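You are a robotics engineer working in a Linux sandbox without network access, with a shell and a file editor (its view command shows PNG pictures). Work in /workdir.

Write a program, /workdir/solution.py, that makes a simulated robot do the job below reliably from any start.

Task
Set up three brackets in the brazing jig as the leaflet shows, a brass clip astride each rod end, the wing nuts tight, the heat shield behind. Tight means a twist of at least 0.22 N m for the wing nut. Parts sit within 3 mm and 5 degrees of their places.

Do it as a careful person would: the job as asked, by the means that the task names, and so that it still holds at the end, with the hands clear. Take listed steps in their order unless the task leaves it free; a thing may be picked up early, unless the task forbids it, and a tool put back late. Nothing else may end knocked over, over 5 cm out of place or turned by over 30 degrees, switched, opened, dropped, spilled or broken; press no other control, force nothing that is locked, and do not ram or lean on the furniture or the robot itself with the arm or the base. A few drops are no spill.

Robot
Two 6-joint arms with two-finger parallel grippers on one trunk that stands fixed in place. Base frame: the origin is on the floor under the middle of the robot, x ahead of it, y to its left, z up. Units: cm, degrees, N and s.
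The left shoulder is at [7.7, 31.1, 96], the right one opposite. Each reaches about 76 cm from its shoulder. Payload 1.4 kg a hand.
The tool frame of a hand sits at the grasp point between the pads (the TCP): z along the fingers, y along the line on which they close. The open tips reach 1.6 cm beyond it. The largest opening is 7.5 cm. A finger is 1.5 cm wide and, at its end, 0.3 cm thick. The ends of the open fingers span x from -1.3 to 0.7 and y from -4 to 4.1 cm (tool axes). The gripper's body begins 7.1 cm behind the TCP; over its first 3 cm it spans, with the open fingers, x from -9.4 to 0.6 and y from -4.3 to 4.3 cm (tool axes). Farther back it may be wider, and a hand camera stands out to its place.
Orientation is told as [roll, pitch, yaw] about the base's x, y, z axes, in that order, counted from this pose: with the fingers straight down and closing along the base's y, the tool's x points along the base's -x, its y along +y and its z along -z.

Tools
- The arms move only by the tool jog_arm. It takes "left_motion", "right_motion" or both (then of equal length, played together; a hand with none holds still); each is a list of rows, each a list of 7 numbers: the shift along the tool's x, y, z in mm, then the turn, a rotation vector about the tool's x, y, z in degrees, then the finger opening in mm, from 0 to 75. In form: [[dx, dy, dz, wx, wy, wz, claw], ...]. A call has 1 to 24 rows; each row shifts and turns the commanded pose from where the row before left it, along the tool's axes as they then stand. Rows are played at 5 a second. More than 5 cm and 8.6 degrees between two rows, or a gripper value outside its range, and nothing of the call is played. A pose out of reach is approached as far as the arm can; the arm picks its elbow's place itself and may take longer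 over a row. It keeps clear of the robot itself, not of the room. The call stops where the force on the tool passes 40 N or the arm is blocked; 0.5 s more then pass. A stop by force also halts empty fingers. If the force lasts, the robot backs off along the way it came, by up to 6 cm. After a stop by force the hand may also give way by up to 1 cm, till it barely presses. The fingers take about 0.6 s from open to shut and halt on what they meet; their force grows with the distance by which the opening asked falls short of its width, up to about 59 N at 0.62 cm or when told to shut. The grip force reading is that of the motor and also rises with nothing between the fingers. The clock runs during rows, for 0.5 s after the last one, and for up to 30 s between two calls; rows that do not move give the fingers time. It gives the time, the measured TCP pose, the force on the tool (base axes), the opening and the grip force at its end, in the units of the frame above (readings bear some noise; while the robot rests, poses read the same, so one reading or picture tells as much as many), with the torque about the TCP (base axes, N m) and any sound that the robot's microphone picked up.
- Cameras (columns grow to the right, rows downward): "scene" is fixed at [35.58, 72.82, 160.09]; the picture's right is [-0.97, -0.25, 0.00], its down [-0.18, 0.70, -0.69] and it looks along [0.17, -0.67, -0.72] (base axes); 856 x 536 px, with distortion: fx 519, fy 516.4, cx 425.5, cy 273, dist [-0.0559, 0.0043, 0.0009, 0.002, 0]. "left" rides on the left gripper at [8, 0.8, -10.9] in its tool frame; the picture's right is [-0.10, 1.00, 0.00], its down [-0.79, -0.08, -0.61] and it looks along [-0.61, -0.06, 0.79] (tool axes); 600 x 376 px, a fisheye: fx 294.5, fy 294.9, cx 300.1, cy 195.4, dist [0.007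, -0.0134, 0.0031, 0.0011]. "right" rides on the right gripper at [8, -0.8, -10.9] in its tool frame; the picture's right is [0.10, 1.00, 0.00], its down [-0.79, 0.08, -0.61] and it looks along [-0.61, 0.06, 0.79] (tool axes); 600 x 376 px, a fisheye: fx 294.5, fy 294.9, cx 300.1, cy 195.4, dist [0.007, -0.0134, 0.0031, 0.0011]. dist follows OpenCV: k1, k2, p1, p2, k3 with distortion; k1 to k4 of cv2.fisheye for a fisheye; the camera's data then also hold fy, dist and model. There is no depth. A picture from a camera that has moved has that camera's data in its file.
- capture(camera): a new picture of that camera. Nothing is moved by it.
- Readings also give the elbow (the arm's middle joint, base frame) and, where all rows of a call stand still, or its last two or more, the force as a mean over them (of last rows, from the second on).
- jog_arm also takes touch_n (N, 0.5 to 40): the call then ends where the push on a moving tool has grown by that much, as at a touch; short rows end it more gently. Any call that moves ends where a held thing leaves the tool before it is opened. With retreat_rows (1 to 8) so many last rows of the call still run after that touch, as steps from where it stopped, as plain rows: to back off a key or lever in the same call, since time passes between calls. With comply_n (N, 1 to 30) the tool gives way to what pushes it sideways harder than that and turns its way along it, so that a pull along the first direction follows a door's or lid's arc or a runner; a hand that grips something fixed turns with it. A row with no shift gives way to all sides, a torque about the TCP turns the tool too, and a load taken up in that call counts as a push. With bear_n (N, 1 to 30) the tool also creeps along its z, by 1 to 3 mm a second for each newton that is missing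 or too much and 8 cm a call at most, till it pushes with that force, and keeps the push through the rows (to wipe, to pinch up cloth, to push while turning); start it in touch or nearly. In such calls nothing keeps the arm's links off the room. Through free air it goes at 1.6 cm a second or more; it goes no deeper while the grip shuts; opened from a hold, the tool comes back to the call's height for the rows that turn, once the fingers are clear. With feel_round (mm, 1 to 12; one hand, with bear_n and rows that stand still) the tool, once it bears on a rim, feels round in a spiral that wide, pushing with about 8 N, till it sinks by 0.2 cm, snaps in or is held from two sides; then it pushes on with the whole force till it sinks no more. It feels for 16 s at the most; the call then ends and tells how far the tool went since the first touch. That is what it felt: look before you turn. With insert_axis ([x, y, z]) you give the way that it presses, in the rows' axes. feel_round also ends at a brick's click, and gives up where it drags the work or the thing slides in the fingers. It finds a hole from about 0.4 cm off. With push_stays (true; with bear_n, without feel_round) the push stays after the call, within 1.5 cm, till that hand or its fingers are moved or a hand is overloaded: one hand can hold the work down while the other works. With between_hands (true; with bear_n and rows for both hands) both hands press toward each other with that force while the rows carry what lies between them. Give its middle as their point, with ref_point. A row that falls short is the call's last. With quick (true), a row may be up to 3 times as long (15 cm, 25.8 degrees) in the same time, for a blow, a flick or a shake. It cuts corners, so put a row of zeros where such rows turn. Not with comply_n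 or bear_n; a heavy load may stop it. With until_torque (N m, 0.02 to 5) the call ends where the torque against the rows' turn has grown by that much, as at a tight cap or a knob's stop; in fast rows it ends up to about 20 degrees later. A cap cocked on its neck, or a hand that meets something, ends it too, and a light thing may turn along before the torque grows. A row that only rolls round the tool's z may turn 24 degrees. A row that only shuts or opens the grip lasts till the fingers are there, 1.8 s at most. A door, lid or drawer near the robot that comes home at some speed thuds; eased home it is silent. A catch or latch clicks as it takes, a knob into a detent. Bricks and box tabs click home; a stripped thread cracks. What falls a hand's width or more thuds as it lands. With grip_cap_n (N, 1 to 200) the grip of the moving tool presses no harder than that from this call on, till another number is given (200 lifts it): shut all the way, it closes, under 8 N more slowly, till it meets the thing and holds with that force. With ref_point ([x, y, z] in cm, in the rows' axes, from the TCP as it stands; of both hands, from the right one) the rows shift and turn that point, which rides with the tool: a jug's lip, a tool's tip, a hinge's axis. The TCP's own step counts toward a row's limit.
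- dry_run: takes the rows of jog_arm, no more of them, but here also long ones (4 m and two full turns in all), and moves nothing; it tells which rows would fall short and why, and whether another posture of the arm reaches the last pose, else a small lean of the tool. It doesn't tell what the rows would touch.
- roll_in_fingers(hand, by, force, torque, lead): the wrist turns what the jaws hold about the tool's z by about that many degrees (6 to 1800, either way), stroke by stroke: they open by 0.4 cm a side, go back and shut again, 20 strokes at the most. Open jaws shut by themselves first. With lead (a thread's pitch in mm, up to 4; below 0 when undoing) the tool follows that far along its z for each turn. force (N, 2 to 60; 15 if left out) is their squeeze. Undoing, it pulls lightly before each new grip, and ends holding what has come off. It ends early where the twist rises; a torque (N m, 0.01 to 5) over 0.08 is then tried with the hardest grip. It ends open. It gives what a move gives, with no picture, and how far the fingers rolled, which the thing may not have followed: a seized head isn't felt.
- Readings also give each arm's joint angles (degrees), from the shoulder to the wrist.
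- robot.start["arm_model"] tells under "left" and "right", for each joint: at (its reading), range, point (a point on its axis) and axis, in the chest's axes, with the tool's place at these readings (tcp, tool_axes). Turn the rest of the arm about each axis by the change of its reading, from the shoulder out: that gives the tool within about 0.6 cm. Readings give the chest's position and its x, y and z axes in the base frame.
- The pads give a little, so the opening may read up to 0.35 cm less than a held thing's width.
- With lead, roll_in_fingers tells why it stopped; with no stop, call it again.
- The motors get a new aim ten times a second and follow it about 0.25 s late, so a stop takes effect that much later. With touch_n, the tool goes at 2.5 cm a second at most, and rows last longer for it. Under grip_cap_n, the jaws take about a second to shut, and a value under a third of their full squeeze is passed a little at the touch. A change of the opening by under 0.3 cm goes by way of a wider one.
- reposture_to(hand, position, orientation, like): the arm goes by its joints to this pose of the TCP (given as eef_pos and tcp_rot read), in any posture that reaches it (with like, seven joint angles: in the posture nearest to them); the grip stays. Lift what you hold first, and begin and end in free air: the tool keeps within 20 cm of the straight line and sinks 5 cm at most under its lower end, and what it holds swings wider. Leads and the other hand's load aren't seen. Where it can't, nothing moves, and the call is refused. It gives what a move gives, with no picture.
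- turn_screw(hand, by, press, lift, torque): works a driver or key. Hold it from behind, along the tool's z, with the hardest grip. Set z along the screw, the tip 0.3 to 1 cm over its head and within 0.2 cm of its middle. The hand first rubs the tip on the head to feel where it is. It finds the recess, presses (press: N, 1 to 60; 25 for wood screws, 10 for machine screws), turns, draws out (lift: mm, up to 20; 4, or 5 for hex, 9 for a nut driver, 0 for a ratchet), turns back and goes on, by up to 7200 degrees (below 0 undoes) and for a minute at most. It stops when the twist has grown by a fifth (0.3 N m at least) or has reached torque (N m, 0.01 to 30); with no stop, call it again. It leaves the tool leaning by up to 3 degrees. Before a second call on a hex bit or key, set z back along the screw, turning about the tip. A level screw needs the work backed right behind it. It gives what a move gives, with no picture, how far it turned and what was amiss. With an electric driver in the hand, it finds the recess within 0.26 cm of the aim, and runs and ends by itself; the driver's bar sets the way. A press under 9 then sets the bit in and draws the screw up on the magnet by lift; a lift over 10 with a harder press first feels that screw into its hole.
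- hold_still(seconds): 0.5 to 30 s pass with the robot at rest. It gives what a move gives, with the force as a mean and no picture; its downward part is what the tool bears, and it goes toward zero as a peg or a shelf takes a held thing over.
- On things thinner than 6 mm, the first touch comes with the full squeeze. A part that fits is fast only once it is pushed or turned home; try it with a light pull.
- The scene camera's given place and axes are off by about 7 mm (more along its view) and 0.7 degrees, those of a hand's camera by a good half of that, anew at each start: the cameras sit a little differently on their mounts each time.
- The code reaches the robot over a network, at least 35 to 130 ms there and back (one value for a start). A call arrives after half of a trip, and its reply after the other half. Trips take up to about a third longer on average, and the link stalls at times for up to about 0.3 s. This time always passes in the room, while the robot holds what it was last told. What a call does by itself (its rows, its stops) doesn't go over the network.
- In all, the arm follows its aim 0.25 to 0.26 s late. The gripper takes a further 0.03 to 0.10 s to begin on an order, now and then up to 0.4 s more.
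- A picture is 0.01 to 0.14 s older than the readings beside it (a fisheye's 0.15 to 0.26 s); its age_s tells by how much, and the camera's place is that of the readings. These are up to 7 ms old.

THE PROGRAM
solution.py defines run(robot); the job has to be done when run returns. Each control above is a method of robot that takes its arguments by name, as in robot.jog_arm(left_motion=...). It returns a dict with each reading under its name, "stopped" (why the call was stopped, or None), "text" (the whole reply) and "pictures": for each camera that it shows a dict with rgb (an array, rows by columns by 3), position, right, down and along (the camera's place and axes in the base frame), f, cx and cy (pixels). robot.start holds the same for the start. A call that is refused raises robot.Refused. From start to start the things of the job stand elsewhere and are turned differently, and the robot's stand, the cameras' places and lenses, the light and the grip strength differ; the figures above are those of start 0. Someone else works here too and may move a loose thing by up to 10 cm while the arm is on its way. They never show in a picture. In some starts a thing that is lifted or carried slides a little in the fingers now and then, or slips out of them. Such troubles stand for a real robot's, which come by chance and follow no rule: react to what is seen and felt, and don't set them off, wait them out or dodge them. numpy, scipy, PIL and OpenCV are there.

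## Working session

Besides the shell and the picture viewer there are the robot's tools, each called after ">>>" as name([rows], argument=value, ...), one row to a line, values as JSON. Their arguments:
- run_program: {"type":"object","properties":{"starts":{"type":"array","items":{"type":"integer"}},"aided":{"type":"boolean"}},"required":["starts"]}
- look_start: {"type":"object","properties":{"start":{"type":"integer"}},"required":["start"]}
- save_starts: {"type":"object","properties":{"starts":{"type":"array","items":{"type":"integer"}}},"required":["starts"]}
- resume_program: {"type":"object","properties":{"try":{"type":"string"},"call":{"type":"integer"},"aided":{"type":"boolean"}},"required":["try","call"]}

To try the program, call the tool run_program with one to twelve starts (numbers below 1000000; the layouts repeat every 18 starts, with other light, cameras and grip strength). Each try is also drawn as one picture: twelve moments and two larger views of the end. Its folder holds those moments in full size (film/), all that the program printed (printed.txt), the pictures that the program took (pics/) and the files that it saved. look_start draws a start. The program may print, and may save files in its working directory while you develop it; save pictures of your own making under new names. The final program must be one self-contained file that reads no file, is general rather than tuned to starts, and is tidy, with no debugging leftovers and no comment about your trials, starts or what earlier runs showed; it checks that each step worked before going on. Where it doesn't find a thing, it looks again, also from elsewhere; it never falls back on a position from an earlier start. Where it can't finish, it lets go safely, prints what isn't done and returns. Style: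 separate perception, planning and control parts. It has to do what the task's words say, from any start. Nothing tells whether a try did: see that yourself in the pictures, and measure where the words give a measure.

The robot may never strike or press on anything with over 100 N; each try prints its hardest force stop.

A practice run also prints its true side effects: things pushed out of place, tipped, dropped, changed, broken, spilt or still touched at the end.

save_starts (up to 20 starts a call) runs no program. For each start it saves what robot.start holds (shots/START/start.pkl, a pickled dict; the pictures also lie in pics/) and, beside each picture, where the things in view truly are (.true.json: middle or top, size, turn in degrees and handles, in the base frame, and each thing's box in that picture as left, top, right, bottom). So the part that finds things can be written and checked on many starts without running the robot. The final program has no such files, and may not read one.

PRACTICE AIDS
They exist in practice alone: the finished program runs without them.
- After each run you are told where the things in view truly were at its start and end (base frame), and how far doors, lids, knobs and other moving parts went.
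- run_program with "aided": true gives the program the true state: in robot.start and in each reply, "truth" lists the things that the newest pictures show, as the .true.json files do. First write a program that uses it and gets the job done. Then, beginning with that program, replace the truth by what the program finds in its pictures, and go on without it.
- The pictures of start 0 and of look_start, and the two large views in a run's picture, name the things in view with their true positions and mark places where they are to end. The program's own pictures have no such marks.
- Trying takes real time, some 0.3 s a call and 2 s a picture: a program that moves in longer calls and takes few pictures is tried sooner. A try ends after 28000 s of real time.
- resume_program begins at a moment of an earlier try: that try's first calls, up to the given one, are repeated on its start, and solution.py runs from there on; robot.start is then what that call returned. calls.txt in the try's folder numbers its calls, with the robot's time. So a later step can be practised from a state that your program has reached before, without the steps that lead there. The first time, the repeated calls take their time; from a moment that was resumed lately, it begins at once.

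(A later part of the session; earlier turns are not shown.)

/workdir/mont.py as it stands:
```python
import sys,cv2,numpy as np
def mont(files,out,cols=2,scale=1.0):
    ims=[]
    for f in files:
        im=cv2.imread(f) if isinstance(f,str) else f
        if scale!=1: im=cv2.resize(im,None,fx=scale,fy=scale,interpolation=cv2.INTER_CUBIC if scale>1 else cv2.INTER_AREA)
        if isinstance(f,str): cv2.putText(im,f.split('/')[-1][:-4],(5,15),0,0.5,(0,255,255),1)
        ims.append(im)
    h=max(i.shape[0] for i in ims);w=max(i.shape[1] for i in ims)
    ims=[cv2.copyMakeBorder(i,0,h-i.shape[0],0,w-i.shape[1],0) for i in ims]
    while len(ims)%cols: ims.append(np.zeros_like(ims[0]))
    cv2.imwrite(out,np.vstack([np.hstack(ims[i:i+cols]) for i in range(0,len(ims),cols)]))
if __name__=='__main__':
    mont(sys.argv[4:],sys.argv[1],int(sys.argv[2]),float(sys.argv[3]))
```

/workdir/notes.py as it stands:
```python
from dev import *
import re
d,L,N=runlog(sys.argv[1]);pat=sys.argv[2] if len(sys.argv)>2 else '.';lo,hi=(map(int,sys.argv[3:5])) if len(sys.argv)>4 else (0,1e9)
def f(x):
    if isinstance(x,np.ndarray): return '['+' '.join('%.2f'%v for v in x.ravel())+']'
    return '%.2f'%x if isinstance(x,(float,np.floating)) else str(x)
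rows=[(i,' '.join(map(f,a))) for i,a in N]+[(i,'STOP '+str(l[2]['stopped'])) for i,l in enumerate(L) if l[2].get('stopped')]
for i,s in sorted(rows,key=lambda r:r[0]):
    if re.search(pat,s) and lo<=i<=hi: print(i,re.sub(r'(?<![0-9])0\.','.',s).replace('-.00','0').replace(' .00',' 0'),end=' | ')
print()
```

```bash
cd /workdir; cat src/e_world.py
```

```text
# =============================================================================
# Perception: the things on the table
# =============================================================================

class Terrain:
    """The height of the highest body over each spot of the table."""

    CELL = 0.1
    FIRST, COUNT = np.array([100, -800]), np.array([900, 1600])

    def __init__(self, bodies, below=None):
        self.heights = np.full(self.COUNT, TABLE, np.float32) if below is None else below.heights.copy()
        for shape, where in bodies:
            for cells, _, top in shape.columns(where, self.CELL):
                index = self.index(cells)
                self.heights[index] = np.maximum(self.heights[index], top)
        self._widened = {0: self.heights}

    def index(self, cells):
        return tuple(np.moveaxis(np.clip(cells - self.FIRST, 0, self.COUNT - 1), -1, 0))

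    def at(self, points, margin=0.0):
        """The greatest height within a margin of each point."""
        cells = round(margin / self.CELL)
        if cells not in self._widened:
            disc = cv2.getStructuringElement(cv2.MORPH_ELLIPSE if cells < 6 else cv2.MORPH_RECT, (2 * cells + 1,) * 2)
            self._widened[cells] = cv2.dilate(self.heights, disc)
        return self._widened[cells][self.index(np.rint(points[..., :2] / self.CELL).astype(int))]

    def rest(self, shape, where):
        """The pose in which a body comes to lie when it is let down from a pose."""
        for _ in range(3):
            points, middle = shape.underside(where, 0.1 if shape.radius < 4 else 0.2), carry(where, shape.middle)
            arms = np.c_[np.ones(len(points)), points[:, :2] - middle[:2]]
            lift, along_x, along_y = linprog((1, 0, 0), -arms, points[:, 2] - self.at(points),
                                             bounds=[(None, None), (-0.2, 0.2), (-0.2, 0.2)]).x
            lean = step_pose(np.r_[0, 0, 0, np.degrees([along_y, -along_x, 0])])[:3, :3]
            where = shifted(turned(where, lean, middle), lift * Z)
            if math.hypot(along_x, along_y) < 0.02:
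                break
        return where

    def rests(self, shape, where):
        """The distinct poses in which a body comes to lie near a pose: beside an edge, it may be propped up on it."""
        feet, found = carry(where, shape.samples[0]), []
        uneven = self.at(feet, 0.5).max() > self.at(feet).min() + 0.3
        for shift in [0 * X] + [0.35 * way for way in (X, -X, Y, -Y)] * bool(uneven):
            rest = self.rest(shape, shifted(where, shift))
            if all(angle_between(rest, other) > 5 for other in found):
                found.append(rest)
        return found


def reddish(colours):
    red, green, blue = np.moveaxis(colours, -1, 0)
    return (red > 1.9 * green) & (red > 1.9 * blue) & (red > 30)


def like_poses(kind, where):
    """The poses in which a part sits just as well."""
    step = 10 if kind == "nut" else KINDS[kind][1]
    return [where @ flat_pose(0, 0, 0, yaw) for yaw in range(0, 360, step)]


def attitudes_of(kind):
    """All ways in which a part can lie, also those that look the same."""
    return [attitude @ rot(Z, yaw) for attitude in KINDS[kind][2] for yaw in range(0, 360, KINDS[kind][1])]


def alike(kind, a, b, shift, turn):
    """Whether two poses of a part differ by less than a shift and a turn."""
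    near = np.linalg.norm(carry(a, SHAPES[kind].middle) - carry(b, SHAPES[kind].middle)) < shift
    return near and any(angle_between(a @ flat_pose(0, 0, 0, yaw), b) < turn for yaw in range(0, 360, KINDS[kind][1]))


def lying_spread(where, shift, turn):
    """Covariance, in its own axes, of a part that may be shifted and turned on what it lies on."""
    to_own = adjoint(pose(turn=where[:3, :3].T))
    return to_own @ spread_of((shift, shift, 0.08), (1.5, 1.5, turn)) @ to_own.T


class View:
    """A picture and the hand whose camera took it."""

    def __init__(self, data, hand):
        self.picture, self.camera, self.hand = Picture(data), hand.camera, hand

    def hand_bodies(self):
        return hand_bodies(self.hand.tool.pose, self.hand.opening)

    def pixels(self, points):
        """Where points of the base frame show, and whether they are in the picture."""
        ahead = carry(inverse(self.camera.pose), points)
        pixels = self.picture.pixels(ahead)
        return pixels, self.picture.covers(pixels) & (ahead[..., 2] > 1)

    def range_to(self, point):
        return float(np.linalg.norm(self.camera.pose[:3, 3] - point))


class World:
    """Everything that has been found, kept up to date from pictures."""

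    def __init__(self, start):
        self.belief = Belief()
        self.floor = Frame(self.belief, None, np.eye(4), spread_of(0, 0))
        self.hands = {side: Hand(self.belief, self.floor, side, start) for side in SHOULDERS}
        self.things = []
        self.failed_picks = []

    def all(self, *kinds):
        return [thing for thing in self.things if thing.kind in kinds]

    @property
    def jig(self):
        return self.all("jig")[0]

    def add(self, kind, where, spread, parent=None):
        parent = parent or self.floor
        self.things.append(Thing(self.belief, parent, kind, inverse(parent.pose) @ where, spread))
        return self.things[-1]

    def terrain(self, without=()):
        lying = [thing for thing in self.things if thing not in without and not self.is_held(thing)]
        return Terrain([thing.body for thing in lying])

    def loose(self, kind):
        return [thing for thing in self.all(kind) if thing.seat is None]

    def is_held(self, thing):
        return any(thing.parent is hand.tool for hand in self.hands.values())

    def is_perched(self, point):
        """Whether a point is higher than what lies flat on a board, and yet not over the jig."""
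        return point[2] > BOARD + 0.9 and (np.abs(carry(inverse(self.jig.pose), point)[:2]) > (11.1, 17.5)).any()

    def take_hold(self, hand, thing, square=None):
        """The fingers have closed on a part; square is the tool's pose on it if both pads lie flat."""
        tool = hand.tool
        thing.seat = None
        thing.attach(tool)
        thing.loosen(spread_of((0.04, 0.4, 0.04), (6.0, 0.7, 6.0)), tool.pose)
        if square is not None:
            held = turned(thing.pose, rot(Z, yaw_of(tool.pose @ inverse(thing.pose @ square))), thing.centre)
            thing.local = inverse(tool.pose) @ held
            thing.pin(tool.pose @ inverse(square), spread_of((5.0, 0.02, 5.0), (0.3, 30.0, 0.3)), tool, tool.pose)

    def let_go(self, thing, parent):
        thing.attach(parent)
        thing.loosen(spread_of(0.08, 1.0), pose(thing.centre))

    def lose(self, thing):
        """A part is no longer where it was thought to be."""
        thing.attach(self.floor)
        self.things.remove(thing)

    def slide(self, board, motion, grip):
        """A board, and what lies on it, has been moved along the table by a hand that held it at a pose."""
        for thing in self.things:
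            local = carry(inverse(board.pose), thing.centre)
            if thing is not board and (np.abs(local[:2]) < (16, 12)).all():
                thing.attach(board)
        shift = carry(motion, grip[:3, 3]) - grip[:3, 3]
        board.local = shifted(turned(board.pose, rot(Z, yaw_of(motion)), grip[:3, 3]), shift * (1, 1, 0))
        board.loosen(spread_of((0.5, 0.4, 0.0), (0.0, 0.0, 2.0)), pose(grip[:3, 3]))

    # ---- following what is known ----

    def screens(self, view, centre, radius, without=()):
        """The bodies that may hide something in a ball from a camera."""
        eye = view.camera.pose[:3, 3]
        ray, found = unit(centre - eye), view.hand_bodies()
        for thing in self.things:
            offset = thing.centre - eye
            along = np.clip(offset @ ray, 0, view.range_to(centre))
            if thing not in without and np.linalg.norm(offset - along * ray) < radius + thing.shape.radius:
                found.append(thing.body)
        return found

    def fit(self, view, where, bodies, spread, without=(), guesses=3, possible=None):
        """Fit bodies that belong to a pose, given the covariance of that pose against the camera."""
        shape, first = bodies[0]
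        screens = self.screens(view, carry(first, shape.middle), shape.radius, without)
        back = inverse(where)
        return best_fit(view.picture, back @ view.camera.pose, [(s, back @ w) for s, w in bodies],
                        [(s, back @ w) for s, w in screens], spread, guesses, possible)

    def take_fit(self, view, frame, where, fit):
        seen = inverse(view.camera.pose) @ where @ fit.motion @ fit.anchor
        self.belief.learn(frame, fit.anchor, view.camera, seen, fit.information, fit.pull)

    def match(self, view, thing, extra=0.0):
        """The fit of a thing in a view, given some more doubt than the belief has.

        What is held stays between the pads, and the larger parts that sit on the jig count as part of it.
        """
        def possible(motion):
            return not self.is_held(thing) or pad_inset(carry(thing.local @ motion, thing.shape.samples[0])).max() > -0.1

        seated = [part for part in self.all("sheet", "strap") if thing.kind == "jig" and part.seat is not None]
        bodies = [part.body for part in (thing, *seated)]
        return self.fit(view, thing.pose, bodies, thing.spread(view.camera) + extra, [thing, *seated], 5, possible)

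    def follow(self, view, thing, enough=0.45):
        """Correct the belief by where a view shows a thing. Gives the fit, or None if it is out of view."""
        fit = self.match(view, thing)
        if fit is not None and fit.merit > enough:
            self.take_fit(view, thing, thing.pose, fit)
        return fit

    def follow_widely(self, view, thing, doubt, axes=None):
        """As follow, but a thing may also have moved by a further doubt, given about some axes."""
        to_own = np.eye(6) if axes is None else adjoint(inverse(thing.pose) @ axes)
        fit, wider = (self.match(view, thing, extra) for extra in (0.0, to_own @ doubt @ to_own.T))
        if wider and wider.merit > 0.5 and (fit is None or wider.outweighs(fit, 0.06 if fit.merit < 0.65 else 0.14)):
            note("wider", thing.kind, fit and fit.merit, wider.merit, pose_step(wider.motion))
            thing.loosen(doubt, axes)
            fit = wider
        if fit is not None and fit.merit > 0.45:
            self.take_fit(view, thing, thing.pose, fit)
        return fit

    def choose(self, view, thing, poses, doubt):
        """Find a part in one of some poses on the jig, or else near where it was thought to be. Tells if it was seen."""
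        play, found = spread_of(*PLAY[thing.kind]), []
        for where in poses:
            to_own = adjoint(inverse(where) @ self.jig.pose)
            blur = to_own @ self.jig.spread(view.camera) @ to_own.T
            found.append((self.fit(view, where, [(thing.shape, where)], play + blur, [thing], 2), where))
        fit, where = max(found, key=lambda pair: pair[0].evidence if pair[0] else 0.0)
        free = self.match(view, thing, doubt)
        note("choose", thing.kind, fit and fit.merit, free and free.merit, fit and free and (free.evidence - fit.evidence) / fit.outline.size)
        if fit and fit.merit > 0.5 and not (free and free.outweighs(fit, 0.14)):
            thing.attach(self.jig)
            thing.restart(where, play)
        elif free and free.merit > 0.55:
            thing.loosen(doubt)
            fit, where = free, thing.pose
        else:
            return False
        self.take_fit(view, thing, where, fit)
        return True

    def recognise(self, view, thing, fixture, poses, doubt):
        """Find a thing near one of some poses in the frame of a fixture. Tells if it was seen."""
        found = []
        for local in poses:
            where, to_own = fixture.pose @ local, adjoint(inverse(local))
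            blur = to_own @ fixture.spread(view.camera) @ to_own.T
            fit = self.fit(view, where, [(thing.shape, where)], doubt + blur, [thing], 4)
            note("recognise", fit and fit.merit, fit and pose_step(fit.motion))
            if fit and fit.merit > 0.6:
                found.append((fit, where))
        if found:
            fit, where = max(found, key=lambda pair: pair[0].evidence)
            if thing not in self.things:
                self.things.append(thing)
            thing.attach(fixture)
            thing.restart(where, doubt)
            self.take_fit(view, thing, where, fit)
        return bool(found)

    def sits(self, view, thing, seat):
        """Whether a view shows a part on a seat of the jig's frame; one that is just being put there must sit better."""
        def nearest():
            return min(like_poses(thing.kind, self.jig.pose @ seat), key=lambda where: angle_between(where, thing.pose))

        seen = self.choose(view, thing, [nearest()], spread_of(0.3, 4.0))
        if seen and thing.kind == "strap" and thing.seat is None:
            self.check_side_up(view, thing)
        note("sits", thing.kind, pose_step(inverse(nearest()) @ thing.pose))
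        limits = (0.5, 9.0) if thing.kind == "nut" else (0.21, 4.2) if thing.seat is None else (0.29, 4.8)
        return seen and alike(thing.kind, thing.pose, nearest(), *limits)

    def follow_fingers(self, view):
        """Correct the camera's place on the hand by where it sees the fingers."""
        tool = view.hand.tool
        held = [(thing.shape, thing.local) for thing in self.things if thing.parent is tool]
        *fingers, palm = hand_bodies(np.eye(4), view.hand.opening)
        fit = best_fit(view.picture, view.camera.local, fingers, held + [palm], tool.spread(view.camera), 5)
        if fit is not None and fit.merit > 0.4:
            self.take_fit(view, tool, tool.pose, fit)
        return fit and fit.merit

    def follow_fixtures(self, view):
        """Correct the belief by the jig and the boards that are near. A load may have bent the arm further than usual."""
        tool = view.hand.tool
        fixtures = sorted(self.all("jig", "sheet board", "rod board"), key=lambda thing: view.range_to(thing.centre))
        for thing in fixtures:
            fit = self.match(view, thing) if view.range_to(thing.centre) < 55 else None
            if fit is not None and thing is fixtures[0] and fit.outline.size > 40:
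                to_own = adjoint(inverse(thing.pose) @ tool.pose)
                wider = self.match(view, thing, to_own @ Hand.BEND @ to_own.T)
                note("fix", thing.kind, fit.merit, wider and wider.merit)
                if wider and wider.outweighs(fit, 0.04):
                    tool.loosen(Hand.BEND)
                    fit = wider
            if fit is not None and fit.merit > 0.55:
                self.take_fit(view, thing, thing.pose, fit)

    def follow_parts(self, view):
        """Correct the loose parts that a view shows, and forget those that are plainly not there."""
        for thing in self.all("sheet", "rod", "clip", "strap", "nut"):
            if thing.seat is None and not self.is_held(thing) and view.range_to(thing.centre) < 40:
                fit = self.follow(view, thing, 0.5)
                if fit is not None and fit.outline.share > 0.7:
                    thing.merits.append(fit.merit)
                    if fit.merit < 0.42:
                        self.lose(thing)

    # ---- finding what is not known ----

    def find_fixture(self, view, kind, height, xs, ys, yaws):
        """Find the jig or a board anywhere in a region of the table."""
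        def bodies(where):
            return [(SHAPES[kind], where)] + [(SHAPES["shield"], where @ IN_HOLDERS)] * (kind == "sheet board")

        tile, best, found = 12.0, [], []
        shifts = grid((tile / 2, tile / 2, 0), 0.5)
        screens = [thing.body for thing in self.things] + view.hand_bodies()
        for x, y, yaw in itertools.product(np.arange(*xs, tile) + tile / 2, np.arange(*ys, tile) + tile / 2, yaws):
            where = flat_pose(x, y, height, yaw)
            outline = Outline(view.picture, view.camera.pose, bodies(where), screens)
            if outline.size > 30:
                scores = outline.match(shifts, 2.0)
                best.append((scores.max(), shifted(where, shifts[scores.argmax()])))
        for _, where in sorted(best, key=lambda pair: -pair[0])[:6]:
            spread = spread_of((0.5, 0.5, 0.02), (0.05, 0.05, 1.5)) + self.blur_at(view, where)
            fit = self.fit(view, where, bodies(where), spread)
            if fit is not None and fit.merit > 0.55 and fit.outline.share > 0.4:
                found.append((fit, where))
        if found:
            fit, where = max(found, key=lambda pair: pair[0].merit)
            thing = self.add(kind, where, spread_of((3.0, 3.0, 0.02), (0.05, 0.05, 5.0 if len(yaws) > 1 else 0.3)))
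            self.take_fit(view, thing, where, fit)
            if kind == "sheet board":
                self.add("shield", thing.pose @ IN_HOLDERS, spread_of((0.05, 0.5, 0.02), (0.1, 0.5, 0.3)), thing)
        return bool(found)

    def blur_at(self, view, where):
        """How unsure it is where a camera shows a pose of the base frame."""
        back = adjoint(inverse(where))
        return back @ self.floor.spread(view.camera) @ back.T

    def candidates(self, view, kind, terrain, middle, spans, attitudes):
        """Poses in a region at which a part of a kind matches the picture's edges best."""
        shape, found = SHAPES[kind], []
        tile = min(5.0, 2 * max(spans))
        tiles = grid((*np.maximum(np.array(spans) - tile / 2, 0), 0), tile) + (*middle[:2], 0)
        for spot in tiles:
            spot[2] = terrain.at(spot)
            cell = view.range_to(spot) / view.picture.focal[0]
            blur = 1.0 if shape.radius < 12 * cell else 2.0
            shifts = grid((tile / 2, tile / 2, 0), max(1.2 * blur * cell, shape.radius / 20))
            tops = spot + shifts
            tops[:, 2] = terrain.at(tops) + min(shape.middle[2], 0.7)
            pixels, shown = view.pixels(tops)
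            shown &= (tops[:, 0] > self.jig.pose[0, 3] + TABLE_EDGE) | (terrain.at(tops) > TABLE + 0.5)
            if kind == "strap":
                shown &= reddish(view.picture.sample(cv2.dilate(view.picture.colours, None), pixels[None])[0])
            if not shown.any():
                continue
            shifts = shifts[shown]
            for index, attitude in enumerate(attitudes):
                period = KINDS[kind][1] if index == 0 else 360
                for yaw in np.arange(0, period, np.clip(60 / shape.radius, 6, 20)):
                    where = pose(turn=rot(Z, yaw) @ attitude)
                    feet = carry(where, [*shape.samples[0][::max(1, len(shape.samples[0]) // 40)], shape.middle])
                    where[:3, 3] = spot - (*carry(where, shape.middle)[:2], feet[:, 2].min())
                    outline = Outline(view.picture, view.camera.pose, [(shape, where)])
                    if outline.size > 4:
                        feet = feet + where[:3, 3] + shifts[:, None] * (1, 1, 0)
                        shifts[:, 2] = (terrain.at(feet) - feet[..., 2]).max(1)
                        scores = outline.match(shifts, blur, 40)
                        found.append((scores.max(), index, shifted(where, shifts[scores.argmax()])))
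        return sorted(found, key=lambda row: -row[0])

    def unexplained(self, view, without=()):
        """A view with the edges of the fingers and of all known things wiped out."""
        *fingers, palm = view.hand_bodies()
        bodies = [thing.body for thing in self.things if thing not in without] + fingers
        rest = copy.copy(view)
        rest.picture = view.picture.without(Outline(view.picture, view.camera.pose, bodies, [palm]).strokes)
        return rest

    def sightings(self, view, kind, middle, spans, attitudes, without=()):
        """Fits of parts of a kind in a region that no known thing explains, the best first, with their poses."""
        shape, terrain, bare = SHAPES[kind], self.terrain(without), self.unexplained(view, without)
        found, tried = [], []
        for _, _, where in self.candidates(bare, kind, terrain, middle, spans, attitudes):
            if kind == "clip" and self.is_perched(carry(where, shape.middle)):
                continue
            rivals = [other for other in tried if alike(kind, where, other, shape.radius, 181)]
            if len(rivals) < (4 if max(spans) > 1 else 7) and not any(alike(kind, where, other, 0.4 * shape.radius, 30) for other in rivals):
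                tried.append(where)
            if len(tried) == 16:
                break
        likely = [thing.pose for thing in without] + tried[:4]
        poses = [rest for where in likely for rest in terrain.rests(shape, where)]
        for where in poses + [terrain.rest(shape, where) for where in tried[4:]]:
            fit = self.fit(bare, where, [(shape, where)], lying_spread(where, 0.3, 20 / math.sqrt(shape.radius)), without, 2)
            if fit is not None and fit.outline.share > 0.4:
                found.append((fit, where))
        return sorted(found, key=lambda pair: -pair[0].evidence)

    def discover(self, view, kind, middle, spans, attitudes, glimpses=False):
        """Add the parts of a kind that a view plainly shows in a region; those of which it has a glimpse are in doubt."""
        added, taken = [], [other.centre for other in self.all(kind)]
        for fit, where in self.sightings(view, kind, middle, spans, attitudes):
            centre, whole = carry(where @ fit.motion, SHAPES[kind].middle), fit.outline.share > 0.7
            if fit.merit > 0.58 and all(np.linalg.norm(other - centre) > SHAPES[kind].radius for other in taken):
                taken.append(centre)
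                if whole or (glimpses and fit.merit > 0.7):
                    added.append(self.add(kind, where, lying_spread(where, 3.0, 20.0)))
                    self.take_fit(view, added[-1], where, fit)
                    added[-1].merits.append(fit.merit if whole else 0.55)
        return added

    def check_side_up(self, view, strap):
        """Only its feet tell which way up a strap is. Turn it over in the belief if they are seen on the other side."""
        spread = strap.spread(view.camera) + spread_of(0.08, 1.0)
        now, over = (self.fit(view, where, [(strap.shape, where)], spread, [strap], 0)
                     for where in (strap.pose, strap.pose @ STRAP_OVER))
        if now and over and over.merit > max(now.merit + 0.04, 0.65):
            note("over", now.merit, over.merit)
            strap.turn_axes(STRAP_OVER)
            if not self.is_held(strap):
                strap.restart(self.terrain([strap]).rest(strap.shape, strap.pose), lying_spread(strap.pose, 0.5, 4.0))
            self.follow(view, strap)

    def reconsider(self, view, thing):
        """Check from near by whether a loose part lies otherwise than was thought; forget it if it is gone."""
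        kind = thing.kind
        if kind == "shield":
            return self.follow(view, thing, 0.6) is not None
        fit = self.follow_widely(view, thing, lying_spread(thing.pose, 0.3, 4.0))
        merit = fit.merit if fit else 0.0
        if merit < 0.6 or (not thing.revised and (merit < 0.8 or kind == "clip")):
            thing.revised = True
            attitudes = KINDS[kind][2] if merit < 0.6 or tilt_of(thing.pose) > 45 else [UPRIGHT]
            for other, where in self.sightings(view, kind, thing.centre, (0.5, 0.5), attitudes, [thing])[:1]:
                note("other", kind, merit, other.merit, angle_between(where, thing.pose))
                if other.merit > 0.58 and (fit is None or other.outweighs(fit, 0.03)):
                    turn = min((flat_pose(0, 0, 0, yaw) for yaw in range(0, 360, KINDS[kind][1])),
                               key=lambda turn: angle_between(where @ turn, thing.pose))
                    thing.restart(where, lying_spread(where, 3.0, 20.0))
                    self.take_fit(view, thing, where, other)
                    thing.turn_axes(turn)
                    merit = other.merit
        if kind == "strap" and merit > 0.5:
            self.check_side_up(view, thing)
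        thing.merits.append(merit)
        if merit <= 0.5:
            self.lose(thing)
        return merit > 0.5
```

```bash
cd /workdir; python3 notes.py 043_start228 '^(nut|stroke|saved|trouble|twist|STOP)' 700 1000 2>&1 | cut -c1-6000; echo; python3 notes.py 043_start231 '^(nut|stroke|saved|trouble|twist|STOP|sits strap)' 2>&1 | cut -c1-7000
```

```text
700 nut [.01 -.01 0 .14 -.17 1.51] .22 | 700 saved 700 | 728 twist 91 | 734 saved 734 | 738 nut [0 0 .74 -.18 -.28 161.33] .23 | 740 stroke 3.67 -22.14 .15 | 744 stroke 1.46 -22.58 .11 | 748 stroke 1.49 -21.99 .11 | 752 stroke 3.74 -21.30 .12 | 757 nut [.02 0 .56 .29 -.13 68.32] .29 | 759 stroke 1.46 -24.90 .11 | 763 stroke 1.46 -23.11 .12 | 767 stroke 3.74 -21.32 .13 | 771 stroke 1.46 -21.67 .12 | 776 nut [.01 0 .41 -.16 -.08 135.91] .14 | 778 stroke 1.46 -22.17 .09 | 782 stroke 3.74 -21.62 .14 | 786 stroke 1.44 -21.85 .07 | 790 stroke 1.46 -21.91 .12 | 794 nut [.01 0 .23 -.49 -.07 172.30] .33 | 796 stroke 3.74 -20.71 .09 | 800 stroke 1.44 -22.15 .07 | 804 stroke 0 -25.40 .09 | 808 stroke 1.46 -24.22 .11 | 813 nut [.01 .01 .09 -.10 -.09 139.56] .10 | 815 stroke 1.46 -21.79 .12 | 819 stroke 3.74 -21.70 .23 | 823 stroke 0 -29.73 .13 | 827 stroke 0 -23.50 .18 | 832 nut [.01 0 .01 .38 .15 73.41] .38 | 834 stroke 0 -24.19 .12 | 838 stroke 0 -25.75 .04 | 842 stroke 0 -27.23 .30 | 846 stroke 0 -24.99 .04 | 851 nut [.02 0 .01 .21 .08 76.44] .21 | 853 stroke 0 -25.26 -.01 | 857 stroke 0 -27.81 .13 | 861 stroke 0 -26.58 -.01 | 865 stroke 0 -25.11 .17 | 870 nut [.02 0 .01 .34 .07 63.62] .33 | 872 stroke 0 -26.71 .04 | 876 stroke 0 -25.82 .06 | 880 stroke 0 -25.96 .10 | 884 stroke 0 -25.22 .06 | 889 nut [.01 0 .02 .42 .16 67.64] .42 | 891 stroke 0 -25.92 .04 | 895 stroke 0 -25.32 .07 | 899 stroke 0 -25.37 .08 | 903 stroke 0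 -25.81 .04 | 907 nut [.02 0 .01 .42 .10 67.56] .41 | 909 stroke 0 -25.14 .11 | 913 stroke 0 -25.31 .07 | 917 stroke 0 -25.31 .05 | 921 stroke 0 -24.96 .07 | 925 nut [.02 0 .01 .43 .02 66.23] .40 | 927 stroke 0 -25.41 .03 | 931 stroke 0 -24.71 .05 | 935 stroke 0 -24.81 .05 | 939 stroke 0 -24.62 .04 | 943 nut [.02 0 .02 .38 .13 67.42] .38 | 945 stroke 0 -25.01 .04 | 947 saved 947 | 974 twist 98 | 980 saved 980 | 984 nut [.03 .01 .73 .26 -.09 142.76] .21 | 986 stroke 1.44 -41.70 .07 | 990 stroke 3.58 -42.19 .13 | 994 stroke 1.46 -42.27 .09 | 998 stroke 1.46 -42.08 .08 | 

39 saved 39 | 115 saved 115 | 211 saved 211 | 241 saved 241 | 272 saved 272 | 302 saved 302 | 315 STOP stopped in row 12 (right hand): the held thing left the tool; the commanded pose is now the measured one | 316 trouble a rod slipped out of the fingers | 348 saved 348 | 381 trouble a clip is held awkwardly | 411 trouble a clip does not sit right | 441 saved 441 | 474 saved 474 | 518 saved 518 | 552 saved 552 | 581 saved 581 | 621 trouble a clip is held awkwardly | 670 saved 670 | 701 sits strap [.03 -.02 .02 -.01 -.09 .18] | 701 saved 701 | 737 sits strap [-.03 -.03 .01 .03 .11 .67] | 737 saved 737 | 801 sits strap [.08 -.03 .03 0 -.09 -.15] | 801 saved 801 | 828 twist 84 | 834 saved 834 | 839 nut [0 0 .72 .37 .27 169.21] .34 | 841 stroke 1.48 -76.90 .11 | 845 stroke 1.48 -76.90 .10 | 849 stroke 3.74 -75.23 .16 | 853 stroke 1.58 -76.70 .13 | 858 nut [0 .01 .55 .25 .19 92.24] .30 | 860 stroke .29 -77.39 .12 | 864 stroke 3.67 -77.37 .11 | 868 stroke 1.48 -75.87 .11 | 872 stroke 1.48 -76.95 .13 | 877 nut [.00 -.01 .36 .18 .28 122.34] .30 | 879 stroke 3.74 -76.30 .14 | 883 stroke 1.55 -75.76 .12 | 887 stroke 1.48 -76.87 .10 | 891 stroke 3.74 -76.17 .14 | 896 nut [.00 0 .23 -.14 .07 16.95] .18 | 898 stroke 1.55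 -75.97 .13 | 902 stroke 1.48 -78.19 .13 | 906 stroke 3.74 -75.07 .15 | 910 stroke 1.58 -75.19 .14 | 915 nut [0 .01 .04 .34 .24 95.54] .39 | 917 stroke .32 -75.72 .06 | 921 STOP stopped in row 10 (left hand): the torque grew by the amount asked; the commanded pose is now the measured one | 922 stroke 3.71 -76.11 -.01 | 923 stroke 3.71 -76.82 .39 | 927 STOP stopped in row 4 (left hand): the torque grew by the amount asked; the commanded pose is now the measured one | 928 stroke 1.51 1.96 .13 | 929 STOP stopped in row 14 (left hand): the torque grew by the amount asked; the commanded pose is now the measured one | 930 stroke 1.48 -56.36 .32 | 935 nut [.00 0 -.03 .06 .15 143.82] .15 | 935 saved 935 | 940 trouble a nut is not where it was seen | 1034 twist 91 | 1040 saved 1040 | 1044 nut [.02 0 .74 .01 -.05 152.62] .03 | 1046 stroke 3.64 -29.69 .16 | 1050 stroke 1.48 -31.25 .05 | 1054 stroke 1.48 -31.46 .12 | 1058 stroke 3.74 -29.86 .11 | 1063 nut [.02 0 .58 .46 .22 57.68] .49 | 1065 stroke 1.48 -33.05 .10 | 1069 stroke 1.51 -31.24 .10 | 1073 stroke 3.74 -29.71 .12 | 1077 stroke 1.48 -31.99 .10 | 1082 nut [.02 0 .42 .19 .28 133.05] .30 | 1084 stroke 1.48 -32.98 .12 | 1088 stroke 3.74 -29.49 .16 | 1092 stroke 1.51 -31.79 .10 | 1096 stroke 1.51 -32.03 .09 | 1101 nut [0 0 .24 -.16 .31 163.85] .25 | 1103 stroke 3.74 -31.01 .12 | 1107 stroke 1.48 -31.97 .09 | 1111 stroke 1.51 -31.76 .07 | 1115 STOP stopped in row 8 (right hand): the torque grew by the amount asked; the commanded pose is now the measured one | 1116 stroke 3.74 24.17 .15 | 1117 stroke 3.74 -32.19 .16 | 1122 nut [.01 0 .07 .28 -.12 55.48] .27 | 1124 stroke 1.48 -33.81 .10 | 1128 STOP stopped in row 11 (right hand): the torque grew by the amount asked; the commanded pose is now the measured one | 1129 stroke 1.48 -30.76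 .06 | 1130 stroke 1.48 -32.65 .63 | 1134 STOP stopped in row 4 (right hand): the torque grew by the amount asked; the commanded pose is now the measured one | 1135 stroke 3.74 64.11 .31 | 1136 STOP stopped in row 6 (right hand): the torque grew by the amount asked; the commanded pose is now the measured one | 1137 stroke 3.74 48.35 .03 | 1142 nut [.01 .01 0 .01 .10 146.77] .10 | 1142 saved 1142 | 1166 twist 91 | 1172 saved 1172 | 1176 nut [.02 0 .73 .18 -.27 139.92] .24 | 1178 stroke 3.56 -46.07 .17 | 1182 stroke 1.48 -44.81 .10 | 1186 stroke 1.51 -46.03 .11 | 1190 stroke 3.71 -45.64 .15 | 1195 nut [.01 0 .57 .32 .04 32.13] .31 | 1197 stroke 1.48 -45.42 .12 | 1201 stroke 1.48 -47.51 .12 | 1205 stroke 3.71 -45.82 .14 | 1209 stroke 1.48 -45.38 .13 | 1214 nut [.01 0 .42 .20 -.42 124.30] .36 | 1216 stroke 1.48 -45.39 .05 | 1220 stroke 3.71 -46.05 .10 | 1224 stroke 1.48 -48.93 .11 | 1228 stroke 1.48 -45.30 .10 | 1233 nut [.01 0 .23 -.27 -.06 149.02] .18 | 1235 stroke 3.71 -46.16 .18 | 1239 stroke 1.48 -45.20 .12 | 1243 stroke 1.48 -45.64 .13 | 1247 stroke 3.71 -45.62 .12 | 1252 nut [.01 0 .08 .19 .05 32.36] .20 | 1254 stroke 1.44 -45.42 .10 | 1258 STOP stopped in row 12 (right hand): the torque grew by the amount asked; the commanded pose is now the measured one | 1259 stroke 1.48 -41.95 0 | 1260 STOP stopped in row 2 (right hand): the torque grew by the amount asked; the commanded pose is now the measured one | 1261 stroke 1.48 -46.61 -.03 | 1266 nut [.01 -.01 0 -.42 -.21 150.85] .32 | 1271 sits strap [.07 0 .02 .06 -.03 -5.84] | 1274 sits strap [.06 .02 .02 .09 -.01 -5.20] | 1277 sits strap [-.05 -.02 .01 -.02 .04 -5.89] | 1280 sits strap [-.04 -.03 .02 -.04 .03 -5.45] | 1286 sits strap [.06 -.04 .02 .01 -.05 .96] | 1286 saved 1286 | 1320 saved 1320 | 1344 saved 1344 | 1347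 saved 1347 | 1350 sits strap [.05 .01 .01 .04 -.04 -5.64] | 1353 sits strap [.00 .05 0 .08 -.04 -4.80] | 1356 sits strap [-.05 -.03 .01 -.01 .03 -5.66] | 1359 sits strap [-.03 -.04 .01 -.03 .02 -5.20] | 1364 sits strap [.06 -.03 .01 .01 -.05 1.06] | 
```

```bash
cd /workdir; for r in 217 219 220 222 223 226 228 229 230 231 233; do echo "== $r"; python3 notes.py 043_start$r '^(sits strap)' 2>&1 | sed 's/sits strap \[[^ ]* [^ ]* [^ ]* [^ ]* [^ ]* //g' | cut -c1-400; done; cat t55.py; cat ov.py; cat dev.py
```

```text
== 217
771 -.84] | 806 .58] | 848 -.04] | 1235 -1.22] | 1238 -2.52] | 1243 1.20] | 1316 -1.07] | 1319 -2.54] | 1324 1.07] | 
== 219
690 -.23] | 725 .61] | 805 .34] | 1161 .27] | 1164 -.29] | 1169 1.46] | 1235 .44] | 1238 -.22] | 1243 1.41] | 
== 220
600 -.34] | 635 .54] | 834 -.23] | 1245 .05] | 1248 1.28] | 1253 .78] | 1324 .03] | 1327 1.28] | 1332 .79] | 
== 222
524 -.96] | 557 -.53] | 592 -.34] | 1009 -1.87] | 1012 -2.45] | 1017 .52] | 1084 -1.78] | 1087 -2.45] | 1092 .48] | 
== 223
697 -.08] | 735 -.34] | 1269 .27] | 1272 -.70] | 1343 .28] | 1346 -.61] | 
== 226
611 .40] | 646 .98] | 684 .28] | 1185 .67] | 1188 1.73] | 1193 .55] | 1255 .90] | 1258 1.72] | 1263 .59] | 
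== 228
470 .27] | 534 -.14] | 573 .28] | 1081 .54] | 1084 .17] | 1089 -.16] | 1155 .54] | 1158 .20] | 1163 -.17] | 
== 229
741 -.36] | 775 -.57] | 1234 -1.35] | 1238 -.17] | 1312 -1.39] | 1315 -.13] | 
== 230
961 .05] | 999 .46] | 1028 -.43] | 1488 -.32] | 1491 1.23] | 1496 -.05] | 1571 -.11] | 1574 1.28] | 1579 -.02] | 
== 231
701 .18] | 737 .67] | 801 -.15] | 1271 -5.84] | 1274 -5.20] | 1277 -5.89] | 1280 -5.45] | 1286 .96] | 1350 -5.64] | 1353 -4.80] | 1356 -5.66] | 1359 -5.20] | 1364 1.06] | 
== 233
618 -.13] | 683 -1.20] | 724 .08] | 1106 -.24] | 1109 -.19] | 1114 1.28] | 1192 -.18] | 1195 -.39] | 1200 1.09] | 
from t51 import *
d='runs/'+sys.argv[1];lo,hi=int(sys.argv[2]),int(sys.argv[3])
log,notes=pickle.load(open(d+'/log.pkl','rb'))
T={t[0]:t for t in track(d)}
np.set_printoptions(precision=1)
s="right"
for i in range(lo,hi):
    n,k,r=log[i]
    if n=='capture': continue
    s='left' if 'left_motion' in k or k.get('hand')=='left' else 'right' if n!='hold_still' else s
    extra=[l for l in r['text'].split('\n') if not l.startswith(('left_','right_','clock','chest')) and 'joints allow' not in l]
    print(i,n[:4],len(k.get(s+'_motion',[])),np.array(r[s+'_eef_pos']),*( (T[i][3],T[i][2]-T[i][3]) if i in T else ()),r[s+'_gripper_width'],r[s+'_moment'][2],str(extra)[:200])
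"ov.py RUN calls [halfspan] [nolines]: pictures with the belief after them drawn in"
from dev import *
import os
globals().update(load('a-e'))
d,L,N=runlog(sys.argv[1]);r=int(sys.argv[3]) if len(sys.argv)>3 else 130
S=pickle.load(open(d+'/snaps.pkl','rb')) if os.path.exists(d+'/snaps.pkl') and len(sys.argv)<5 else {}
caps=[i for i,l in enumerate(L) if l[0]=='capture'];calls=[int(x) for x in sys.argv[2].split(',')] if sys.argv[2][0]!='-' else caps[int(sys.argv[2]):]
fs=sorted(glob.glob(d+'/pics/*.png'),key=lambda x:int(x.split('/')[-1].split('_')[0]));fs=fs[len(fs)-len(caps):];ims=[]
Wd=600 if len(calls)<5 else 420
for c in calls:
    i=max(k for k in caps if k<=c);cam=L[i][1]['camera'];p=dict(L[i][2]['pictures'][cam]);p['rgb']=cv2.imread(fs[caps.index(i)])[...,::-1].copy();P=Picture(p);O=[]
    if i in S:
        side,C,T,w,th=S[i];*f,palm=hand_bodies(T,w);O=[Outline(P,C,[(SHAPES[k],q) for k,q in th]+f,[palm])]
    h=min(int(r*.7),188);cy=max(170,h) if h<188 else 188
    im=draw(P,O,Wd/(2*r),(300-r,cy-h,300+r,cy+h));cv2.putText(im,str(i),(5,20),0,.7,(0,255,255),2);ims.append(im)
mont(ims,'v/a.png',2 if len(ims) in(2,4) else min(3,len(ims)))
import glob,pickle,sys,time,json
def load(pattern='a-z'):
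    g={}
    for f in sorted(glob.glob('/workdir/src/[%s]_*.py'%pattern)): exec(compile(open(f).read(),f,'exec'),g)
    return g
import numpy as np,cv2
np.set_printoptions(precision=2,suppress=True,linewidth=200)
from mont import mont
def draw(pic,outlines,scale=3,crop=None,gain=1.15,measure=0):
    im=np.clip(pic.rgb[...,::-1]*gain,0,255).astype(np.uint8)
    x0,y0,x1,y1=[int(v) for v in crop] if crop is not None else (0,0,im.shape[1],im.shape[0])
    im=cv2.warpAffine(im,np.float32([[scale,0,-x0*scale],[0,scale,-y0*scale]]),(int((x1-x0)*scale),int((y1-y0)*scale)),flags=cv2.INTER_CUBIC)
    for k,o in enumerate(outlines):
        if not len(o.points): continue
        s=o.support()
        for p,w in zip(o.pixels,s):
            q=(p-[x0,y0])*scale
            cv2.circle(im,(int(q[0]*16),int(q[1]*16)),16 if scale>=2 else 10,(0,255,0) if w>.4 else (255,0,255),-1,cv2.LINE_AA,4)
    return np.rot90(im,2).copy() if pic.fisheye else im
def shot(s):
    return pickle.load(open(f'/workdir/shots/{s}/start.pkl','rb')),json.load(open(glob.glob(f'/workdir/shots/{s}/pics/*scene*.true.json')[0]))['things']

def runlog(run):
    d=glob.glob('/workdir/runs/'+run+'*')[0];L,N=pickle.load(open(d+'/log.pkl','rb'));return d,L,N
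def pic_of(d,L,i,cam):
    p=dict(L[i][2]['pictures'][cam]);n=sum(1 for l in L[:i] if cam in (l[2].get('pictures') or {}))
    f=sorted(glob.glob(d+'/pics/*_%s.png'%cam),key=lambda x:int(x.split('/')[-1].split('_')[0]))
    n+=len(f)-sum(1 for l in L if cam in (l[2].get('pictures') or {}))
    p['rgb']=cv2.imread(f[n])[...,::-1].copy();return p
def start_of(d,L):
    st=dict(L[0][2]);st['pictures']={k:dict(v,rgb=np.zeros((376,600,3),np.uint8)) for k,v in (st.get('pictures') or {}).items()};return st
def scatter(x,y,c=None,title='',xl=None,yl=None,W=300,H=260):
    x,y=np.asarray(x,float),np.asarray(y,float);xl=xl or np.percentile(x,[.5,99.5]);yl=yl or np.percentile(y,[1,99])
    im=np.full((H,W,3),255,np.uint8);P=lambda a,b:(int(15+(a-xl[0])/(xl[1]-xl[0])*(W-30)),int(H-20-(b-yl[0])/(yl[1]-yl[0])*(H-45)))
    cv2.line(im,P(xl[0],0),P(xl[1],0),(190,)*3);cv2.line(im,P(0,yl[0]),P(0,yl[1]),(190,)*3)
    c=np.zeros(len(x)) if c is None else np.asarray(c,float);col=cv2.applyColorMap((np.clip(c,0,1)*255).astype(np.uint8)[None],cv2.COLORMAP_JET)[0]
    for a,b,k in zip(x,y,col): cv2.circle(im,P(a,b),2,k.tolist(),-1)
    cv2.putText(im,'%s y %.2f..%.2f'%(title,*yl),(3,14),0,.42,(0,0,0));cv2.putText(im,'x %.1f..%.1f'%tuple(xl),(3,H-4),0,.42,(0,0,0));return im
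```

```bash
cd /workdir; python3 ov.py 043_start228 813,832,851,870 4 2>&1 | tail -5; ls runs/043_start228 | head; sed -n 800,835p runs/043_start228/calls.txt | cut -c1-220
```

```text
calls.txt
cases.bin
film
film.png
log.pkl
pics
printed.txt
snaps.pkl
solution.py
states.pkl
800 1257.3 s jog_arm
801 1258.7 s jog_arm
802 1261.5 s jog_arm
803 1263.2 s jog_arm
804 1266.6 s jog_arm
805 1268.2 s jog_arm
806 1271.0 s jog_arm
807 1272.9 s jog_arm
808 1276.2 s jog_arm
809 1277.4 s jog_arm
810 1280.2 s jog_arm
811 1281.2 s hold_still
812 1282.3 s hold_still
813 1282.4 s capture
814 1285.4 s jog_arm
815 1288.6 s jog_arm
816 1289.9 s jog_arm
817 1292.7 s jog_arm
818 1294.5 s jog_arm
819 1297.7 s jog_arm
820 1298.9 s jog_arm
821 1301.7 s jog_arm
822 1303.5 s jog_arm
823 1306.8 s jog_arm
824 1308.2 s jog_arm
825 1311.0 s jog_arm
826 1312.8 s jog_arm
827 1316.0 s jog_arm
828 1317.4 s jog_arm
829 1320.2 s jog_arm
830 1321.3 s hold_still
831 1322.4 s hold_still
832 1322.4 s capture
833 1325.0 s jog_arm
834 1328.2 s jog_arm
835 1329.6 s jog_arm
```

View /workdir/v/a.png

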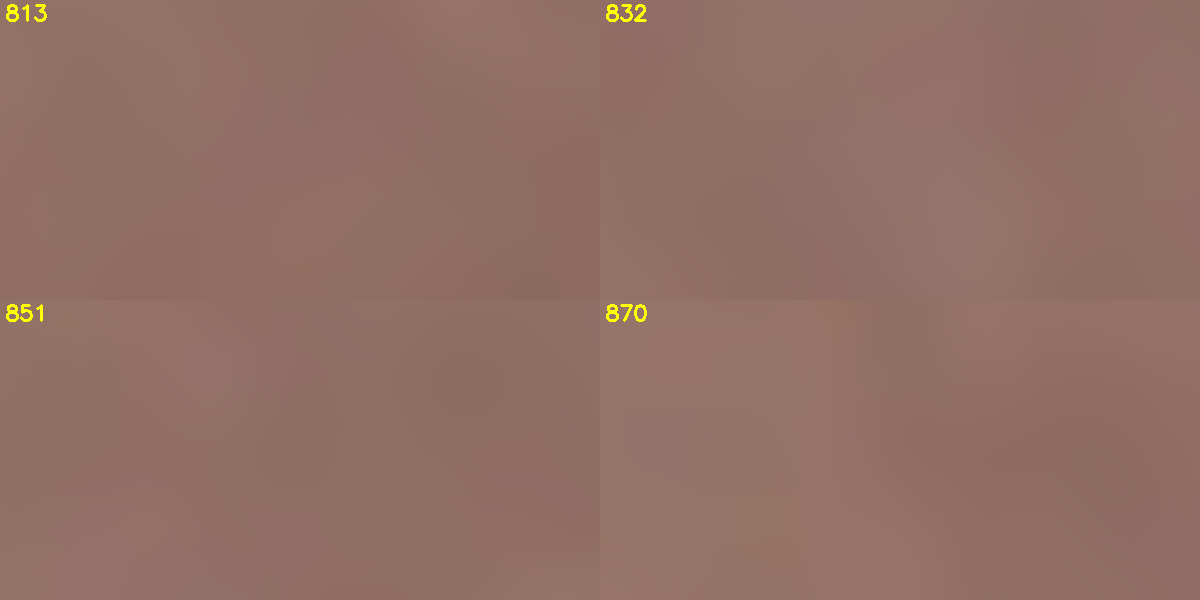

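```bash
cd /workdir; python3 t55.py 043_start228 798 842 2>&1 | cut -c1-330
```

```text
798 jog_ 11 [55.6 -1.  88.9] [ 21.5  52.4  58.1  38.8  42.8 -50.6] [-0.2  0.8 -0.4  0.9  0.6 -0.9] 6.05 -0.01 []
799 jog_ 6 [55.2 -0.9 86.8] [ 21.5  53.4  61.   35.8  43.7 -51.6] [-0.2  0.9 -0.4 -0.5  0.3 -0.5] 6.05 -0.09 []
800 jog_ 11 [54.8  0.4 86.9] [ 40.9  54.9  57.7  38.4 -43.7  53.2] [-0.1  0.8 -0.7  2.2 -0.9  3.4] 1.44 0.07 []
801 jog_ 2 [54.3  0.4 86.8] [ 41.2  55.2  56.9  41.2 -44.   56.6] [-0.3  0.6  0.1 -0.6 -0.5 -0. ] 6.0 0.05 []
802 jog_ 11 [55.5 -0.9 88.9] [ 21.6  51.8  59.4  37.5  42.8 -50.1] [-0.3  1.4 -1.7  2.1  0.7 -1.4] 6.0 -0.08 []
803 jog_ 6 [55.  -0.9 86.7] [ 21.7  53.2  61.6  35.6  43.5 -51.3] [-0.3  1.2 -0.9 -0.5  0.5 -0.9] 6.0 -0.07 []
804 jog_ 11 [54.4  0.9 86.9] [ 41.3  54.6  57.9  39.2 -43.1  56. ] [-0.4  1.2 -0.8  1.3 -1.5  0.6] 0.0 0.09 []
805 jog_ 2 [54.3  0.5 86.8] [ 41.2  54.7  57.9  40.3 -43.8  57.3] [-0.3  1.1 -0.8  0.2 -0.7 -0.7] 6.0 0.04 []
806 jog_ 11 [55.5 -0.9 88.9] [ 21.6  52.1  58.7  38.2  42.7 -50.2] [-0.3  1.1 -0.9  1.3  0.8 -1.3] 6.0 -0.08 []
807 jog_ 6 [55.1 -0.9 86.6] [ 21.6  52.9  62.4  34.3  43.6 -51.1] [-0.3  1.5 -1.7  0.7  0.4 -1. ] 6.0 -0.05 []
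808 jog_ 11 [54.7  0.4 86.8] [ 41.   54.9  58.   38.5 -44.   54.8] [-0.1  0.9 -0.9  1.9 -0.5  1.8] 1.46 0.11 []
809 jog_ 2 [54.2  0.3 86.5] [ 41.2  54.9  58.1  40.3 -44.3  56.9] [-0.4  0.9 -1.   0.2 -0.3 -0.3] 5.98 0.06 []
810 jog_ 11 [55.5 -1.  88.9] [ 21.6  52.   58.9  38.   42.8 -50.4] [-0.2  1.2 -1.   1.4  0.7 -1.2] 5.98 -0.08 []
811 hold 0 [55.2 -1.  88.8] 5.98 -0.1 []
812 hold 0 [55.3 -1.  88.8] 5.98 -0.05 []
814 jog_ 6 [55.2 -0.8 86.5] [ 21.6  53.3  62.   34.5  43.8 -51.3] [-0.3  1.5 -1.7  0.9  0.5 -1. ] 5.98 -0.05 []
815 jog_ 11 [54.5  0.5 86.7] [ 41.   54.5  58.8  37.9 -43.2  53. ] [-0.1  1.  -1.   1.9 -1.3  3.4] 1.46 0.12 []
816 jog_ 2 [54.3  0.4 86.7] [ 41.2  54.7  58.1  39.9 -44.   56.4] [-0.3  0.8 -0.3 -0.  -0.5  0.1] 5.95 0.06 []
817 jog_ 11 [55.4 -0.9 88.9] [ 21.6  51.8  59.4  37.7  42.9 -50.1] [-0.2  1.5 -1.5  1.7  0.6 -1.4] 5.95 -0.05 []
818 jog_ 6 [55.1 -0.8 86.8] [ 21.6  52.8  62.3  34.6  43.8 -51.1] [-0.3  1.6 -1.6  0.4  0.2 -1.1] 5.95 -0.07 []
819 jog_ 11 [54.8  0.4 86.9] [ 41.1  55.   57.7  38.4 -44.5  53.1] [-0.2  0.8 -0.6  2.  -0.1  3.5] 3.74 0.23 []
820 jog_ 2 [54.3  0.4 86.5] [ 41.3  55.4  57.3  40.4 -44.7  56.6] [-0.5  0.5 -0.2 -0.   0.1 -0. ] 6.05 0.05 []
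821 jog_ 11 [55.4 -0.8 88.9] [ 21.7  51.8  59.4  37.6  42.8 -50.1] [-0.3  1.4 -1.5  1.8  0.7 -1.4] 6.05 -0.04 []
822 jog_ 6 [55.  -0.8 86.8] [ 21.8  52.7  62.4  34.7  43.4 -51.2] [-0.4  1.8 -1.6  0.2  0.6 -1. ] 6.05 -0.07 []
823 jog_ 11 [55.2  2.  87.4] [ 41.3  54.6  57.9  35.7 -42.2  56.3] [-0.5  1.3 -0.7  4.6 -2.4  0.3] 0.0 0.13 []
824 jog_ 2 [54.2  0.6 86.9] [ 41.3  55.1  56.9  41.2 -43.9  57.6] [-0.5  0.8  0.3 -0.8 -0.6 -1. ] 6.02 0.02 []
825 jog_ 11 [55.4 -0.9 88.9] [ 21.7  51.7  59.7  37.4  42.8 -50. ] [-0.3  1.6 -1.7  2.   0.7 -1.5] 6.02 -0.06 []
826 jog_ 6 [55.  -0.8 86.7] [ 21.8  52.7  62.6  34.5  43.3 -51.2] [-0.5  1.8 -1.7  0.4  0.7 -1. ] 6.02 -0.06 []
827 jog_ 11 [54.1  1.6 86.7] [ 41.5  54.3  58.6  37.8 -41.1  54.3] [-0.7  1.5 -1.4  2.5 -3.4  2.3] 0.0 0.18 []
828 jog_ 2 [53.9  0.2 86.7] [ 41.4  54.6  58.1  41.1 -44.4  56.7] [-0.6  1.2 -0.9 -0.8 -0.1 -0.1] 6.0 0.01 []
829 jog_ 11 [55.3 -0.9 89. ] [ 21.7  51.4  59.7  37.7  42.7 -50.2] [-0.3  1.8 -1.8  1.7  0.7 -1.4] 6.0 -0.04 []
830 hold 0 [55.  -1.  88.9] 6.0 -0.09 []
831 hold 0 [55.1 -1.  88.9] 6.0 -0.06 []
833 jog_ 6 [55.  -0.8 86.6] [ 21.6  53.3  61.9  35.   44.  -51.5] [-0.3  1.4 -1.3  0.1  0.2 -0.7] 6.0 -0.06 []
834 jog_ 11 [54.3  1.8 86.8] [ 41.5  54.2  58.7  37.2 -40.8  54.3] [-0.6  1.4 -1.   2.7 -3.8  2.3] 0.0 0.12 []
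835 jog_ 2 [54.   0.3 86.7] [ 41.3  54.5  58.2  40.7 -44.1  56.7] [-0.5  1.1 -0.5 -0.9 -0.4 -0.1] 5.98 0.06 []
836 jog_ 11 [55.3 -0.9 88.9] [ 21.7  51.4  60.   37.3  42.8 -50.1] [-0.3  1.9 -2.1  2.1  0.7 -1.4] 5.98 -0.11 []
837 jog_ 6 [55.  -0.8 86.8] [ 21.7  52.7  62.4  34.7  43.5 -51.2] [-0.4  1.8 -1.6  0.3  0.5 -1. ] 5.98 -0.08 []
838 jog_ 11 [54.4  0.9 87. ] [ 41.5  54.3  58.4  38.7 -43.6  56.1] [-0.6  1.6 -1.2  1.6 -1.   0.5] 0.0 0.04 []
839 jog_ 2 [54.   0.4 86.7] [ 41.4  54.5  58.2  40.6 -44.1  56.8] [-0.6  1.3 -1.  -0.3 -0.4 -0.2] 6.02 0.09 []
840 jog_ 11 [55.3 -0.8 89. ] [ 21.8  51.5  59.6  37.7  42.8 -50.2] [-0.4  1.8 -1.7  1.7  0.7 -1.3] 6.02 -0.06 []
841 jog_ 6 [54.9 -0.8 86.7] [ 21.8  52.8  62.5  34.7  43.5 -51.4] [-0.4  1.7 -1.7  0.3  0.5 -0.8] 6.02 -0.05 []
```

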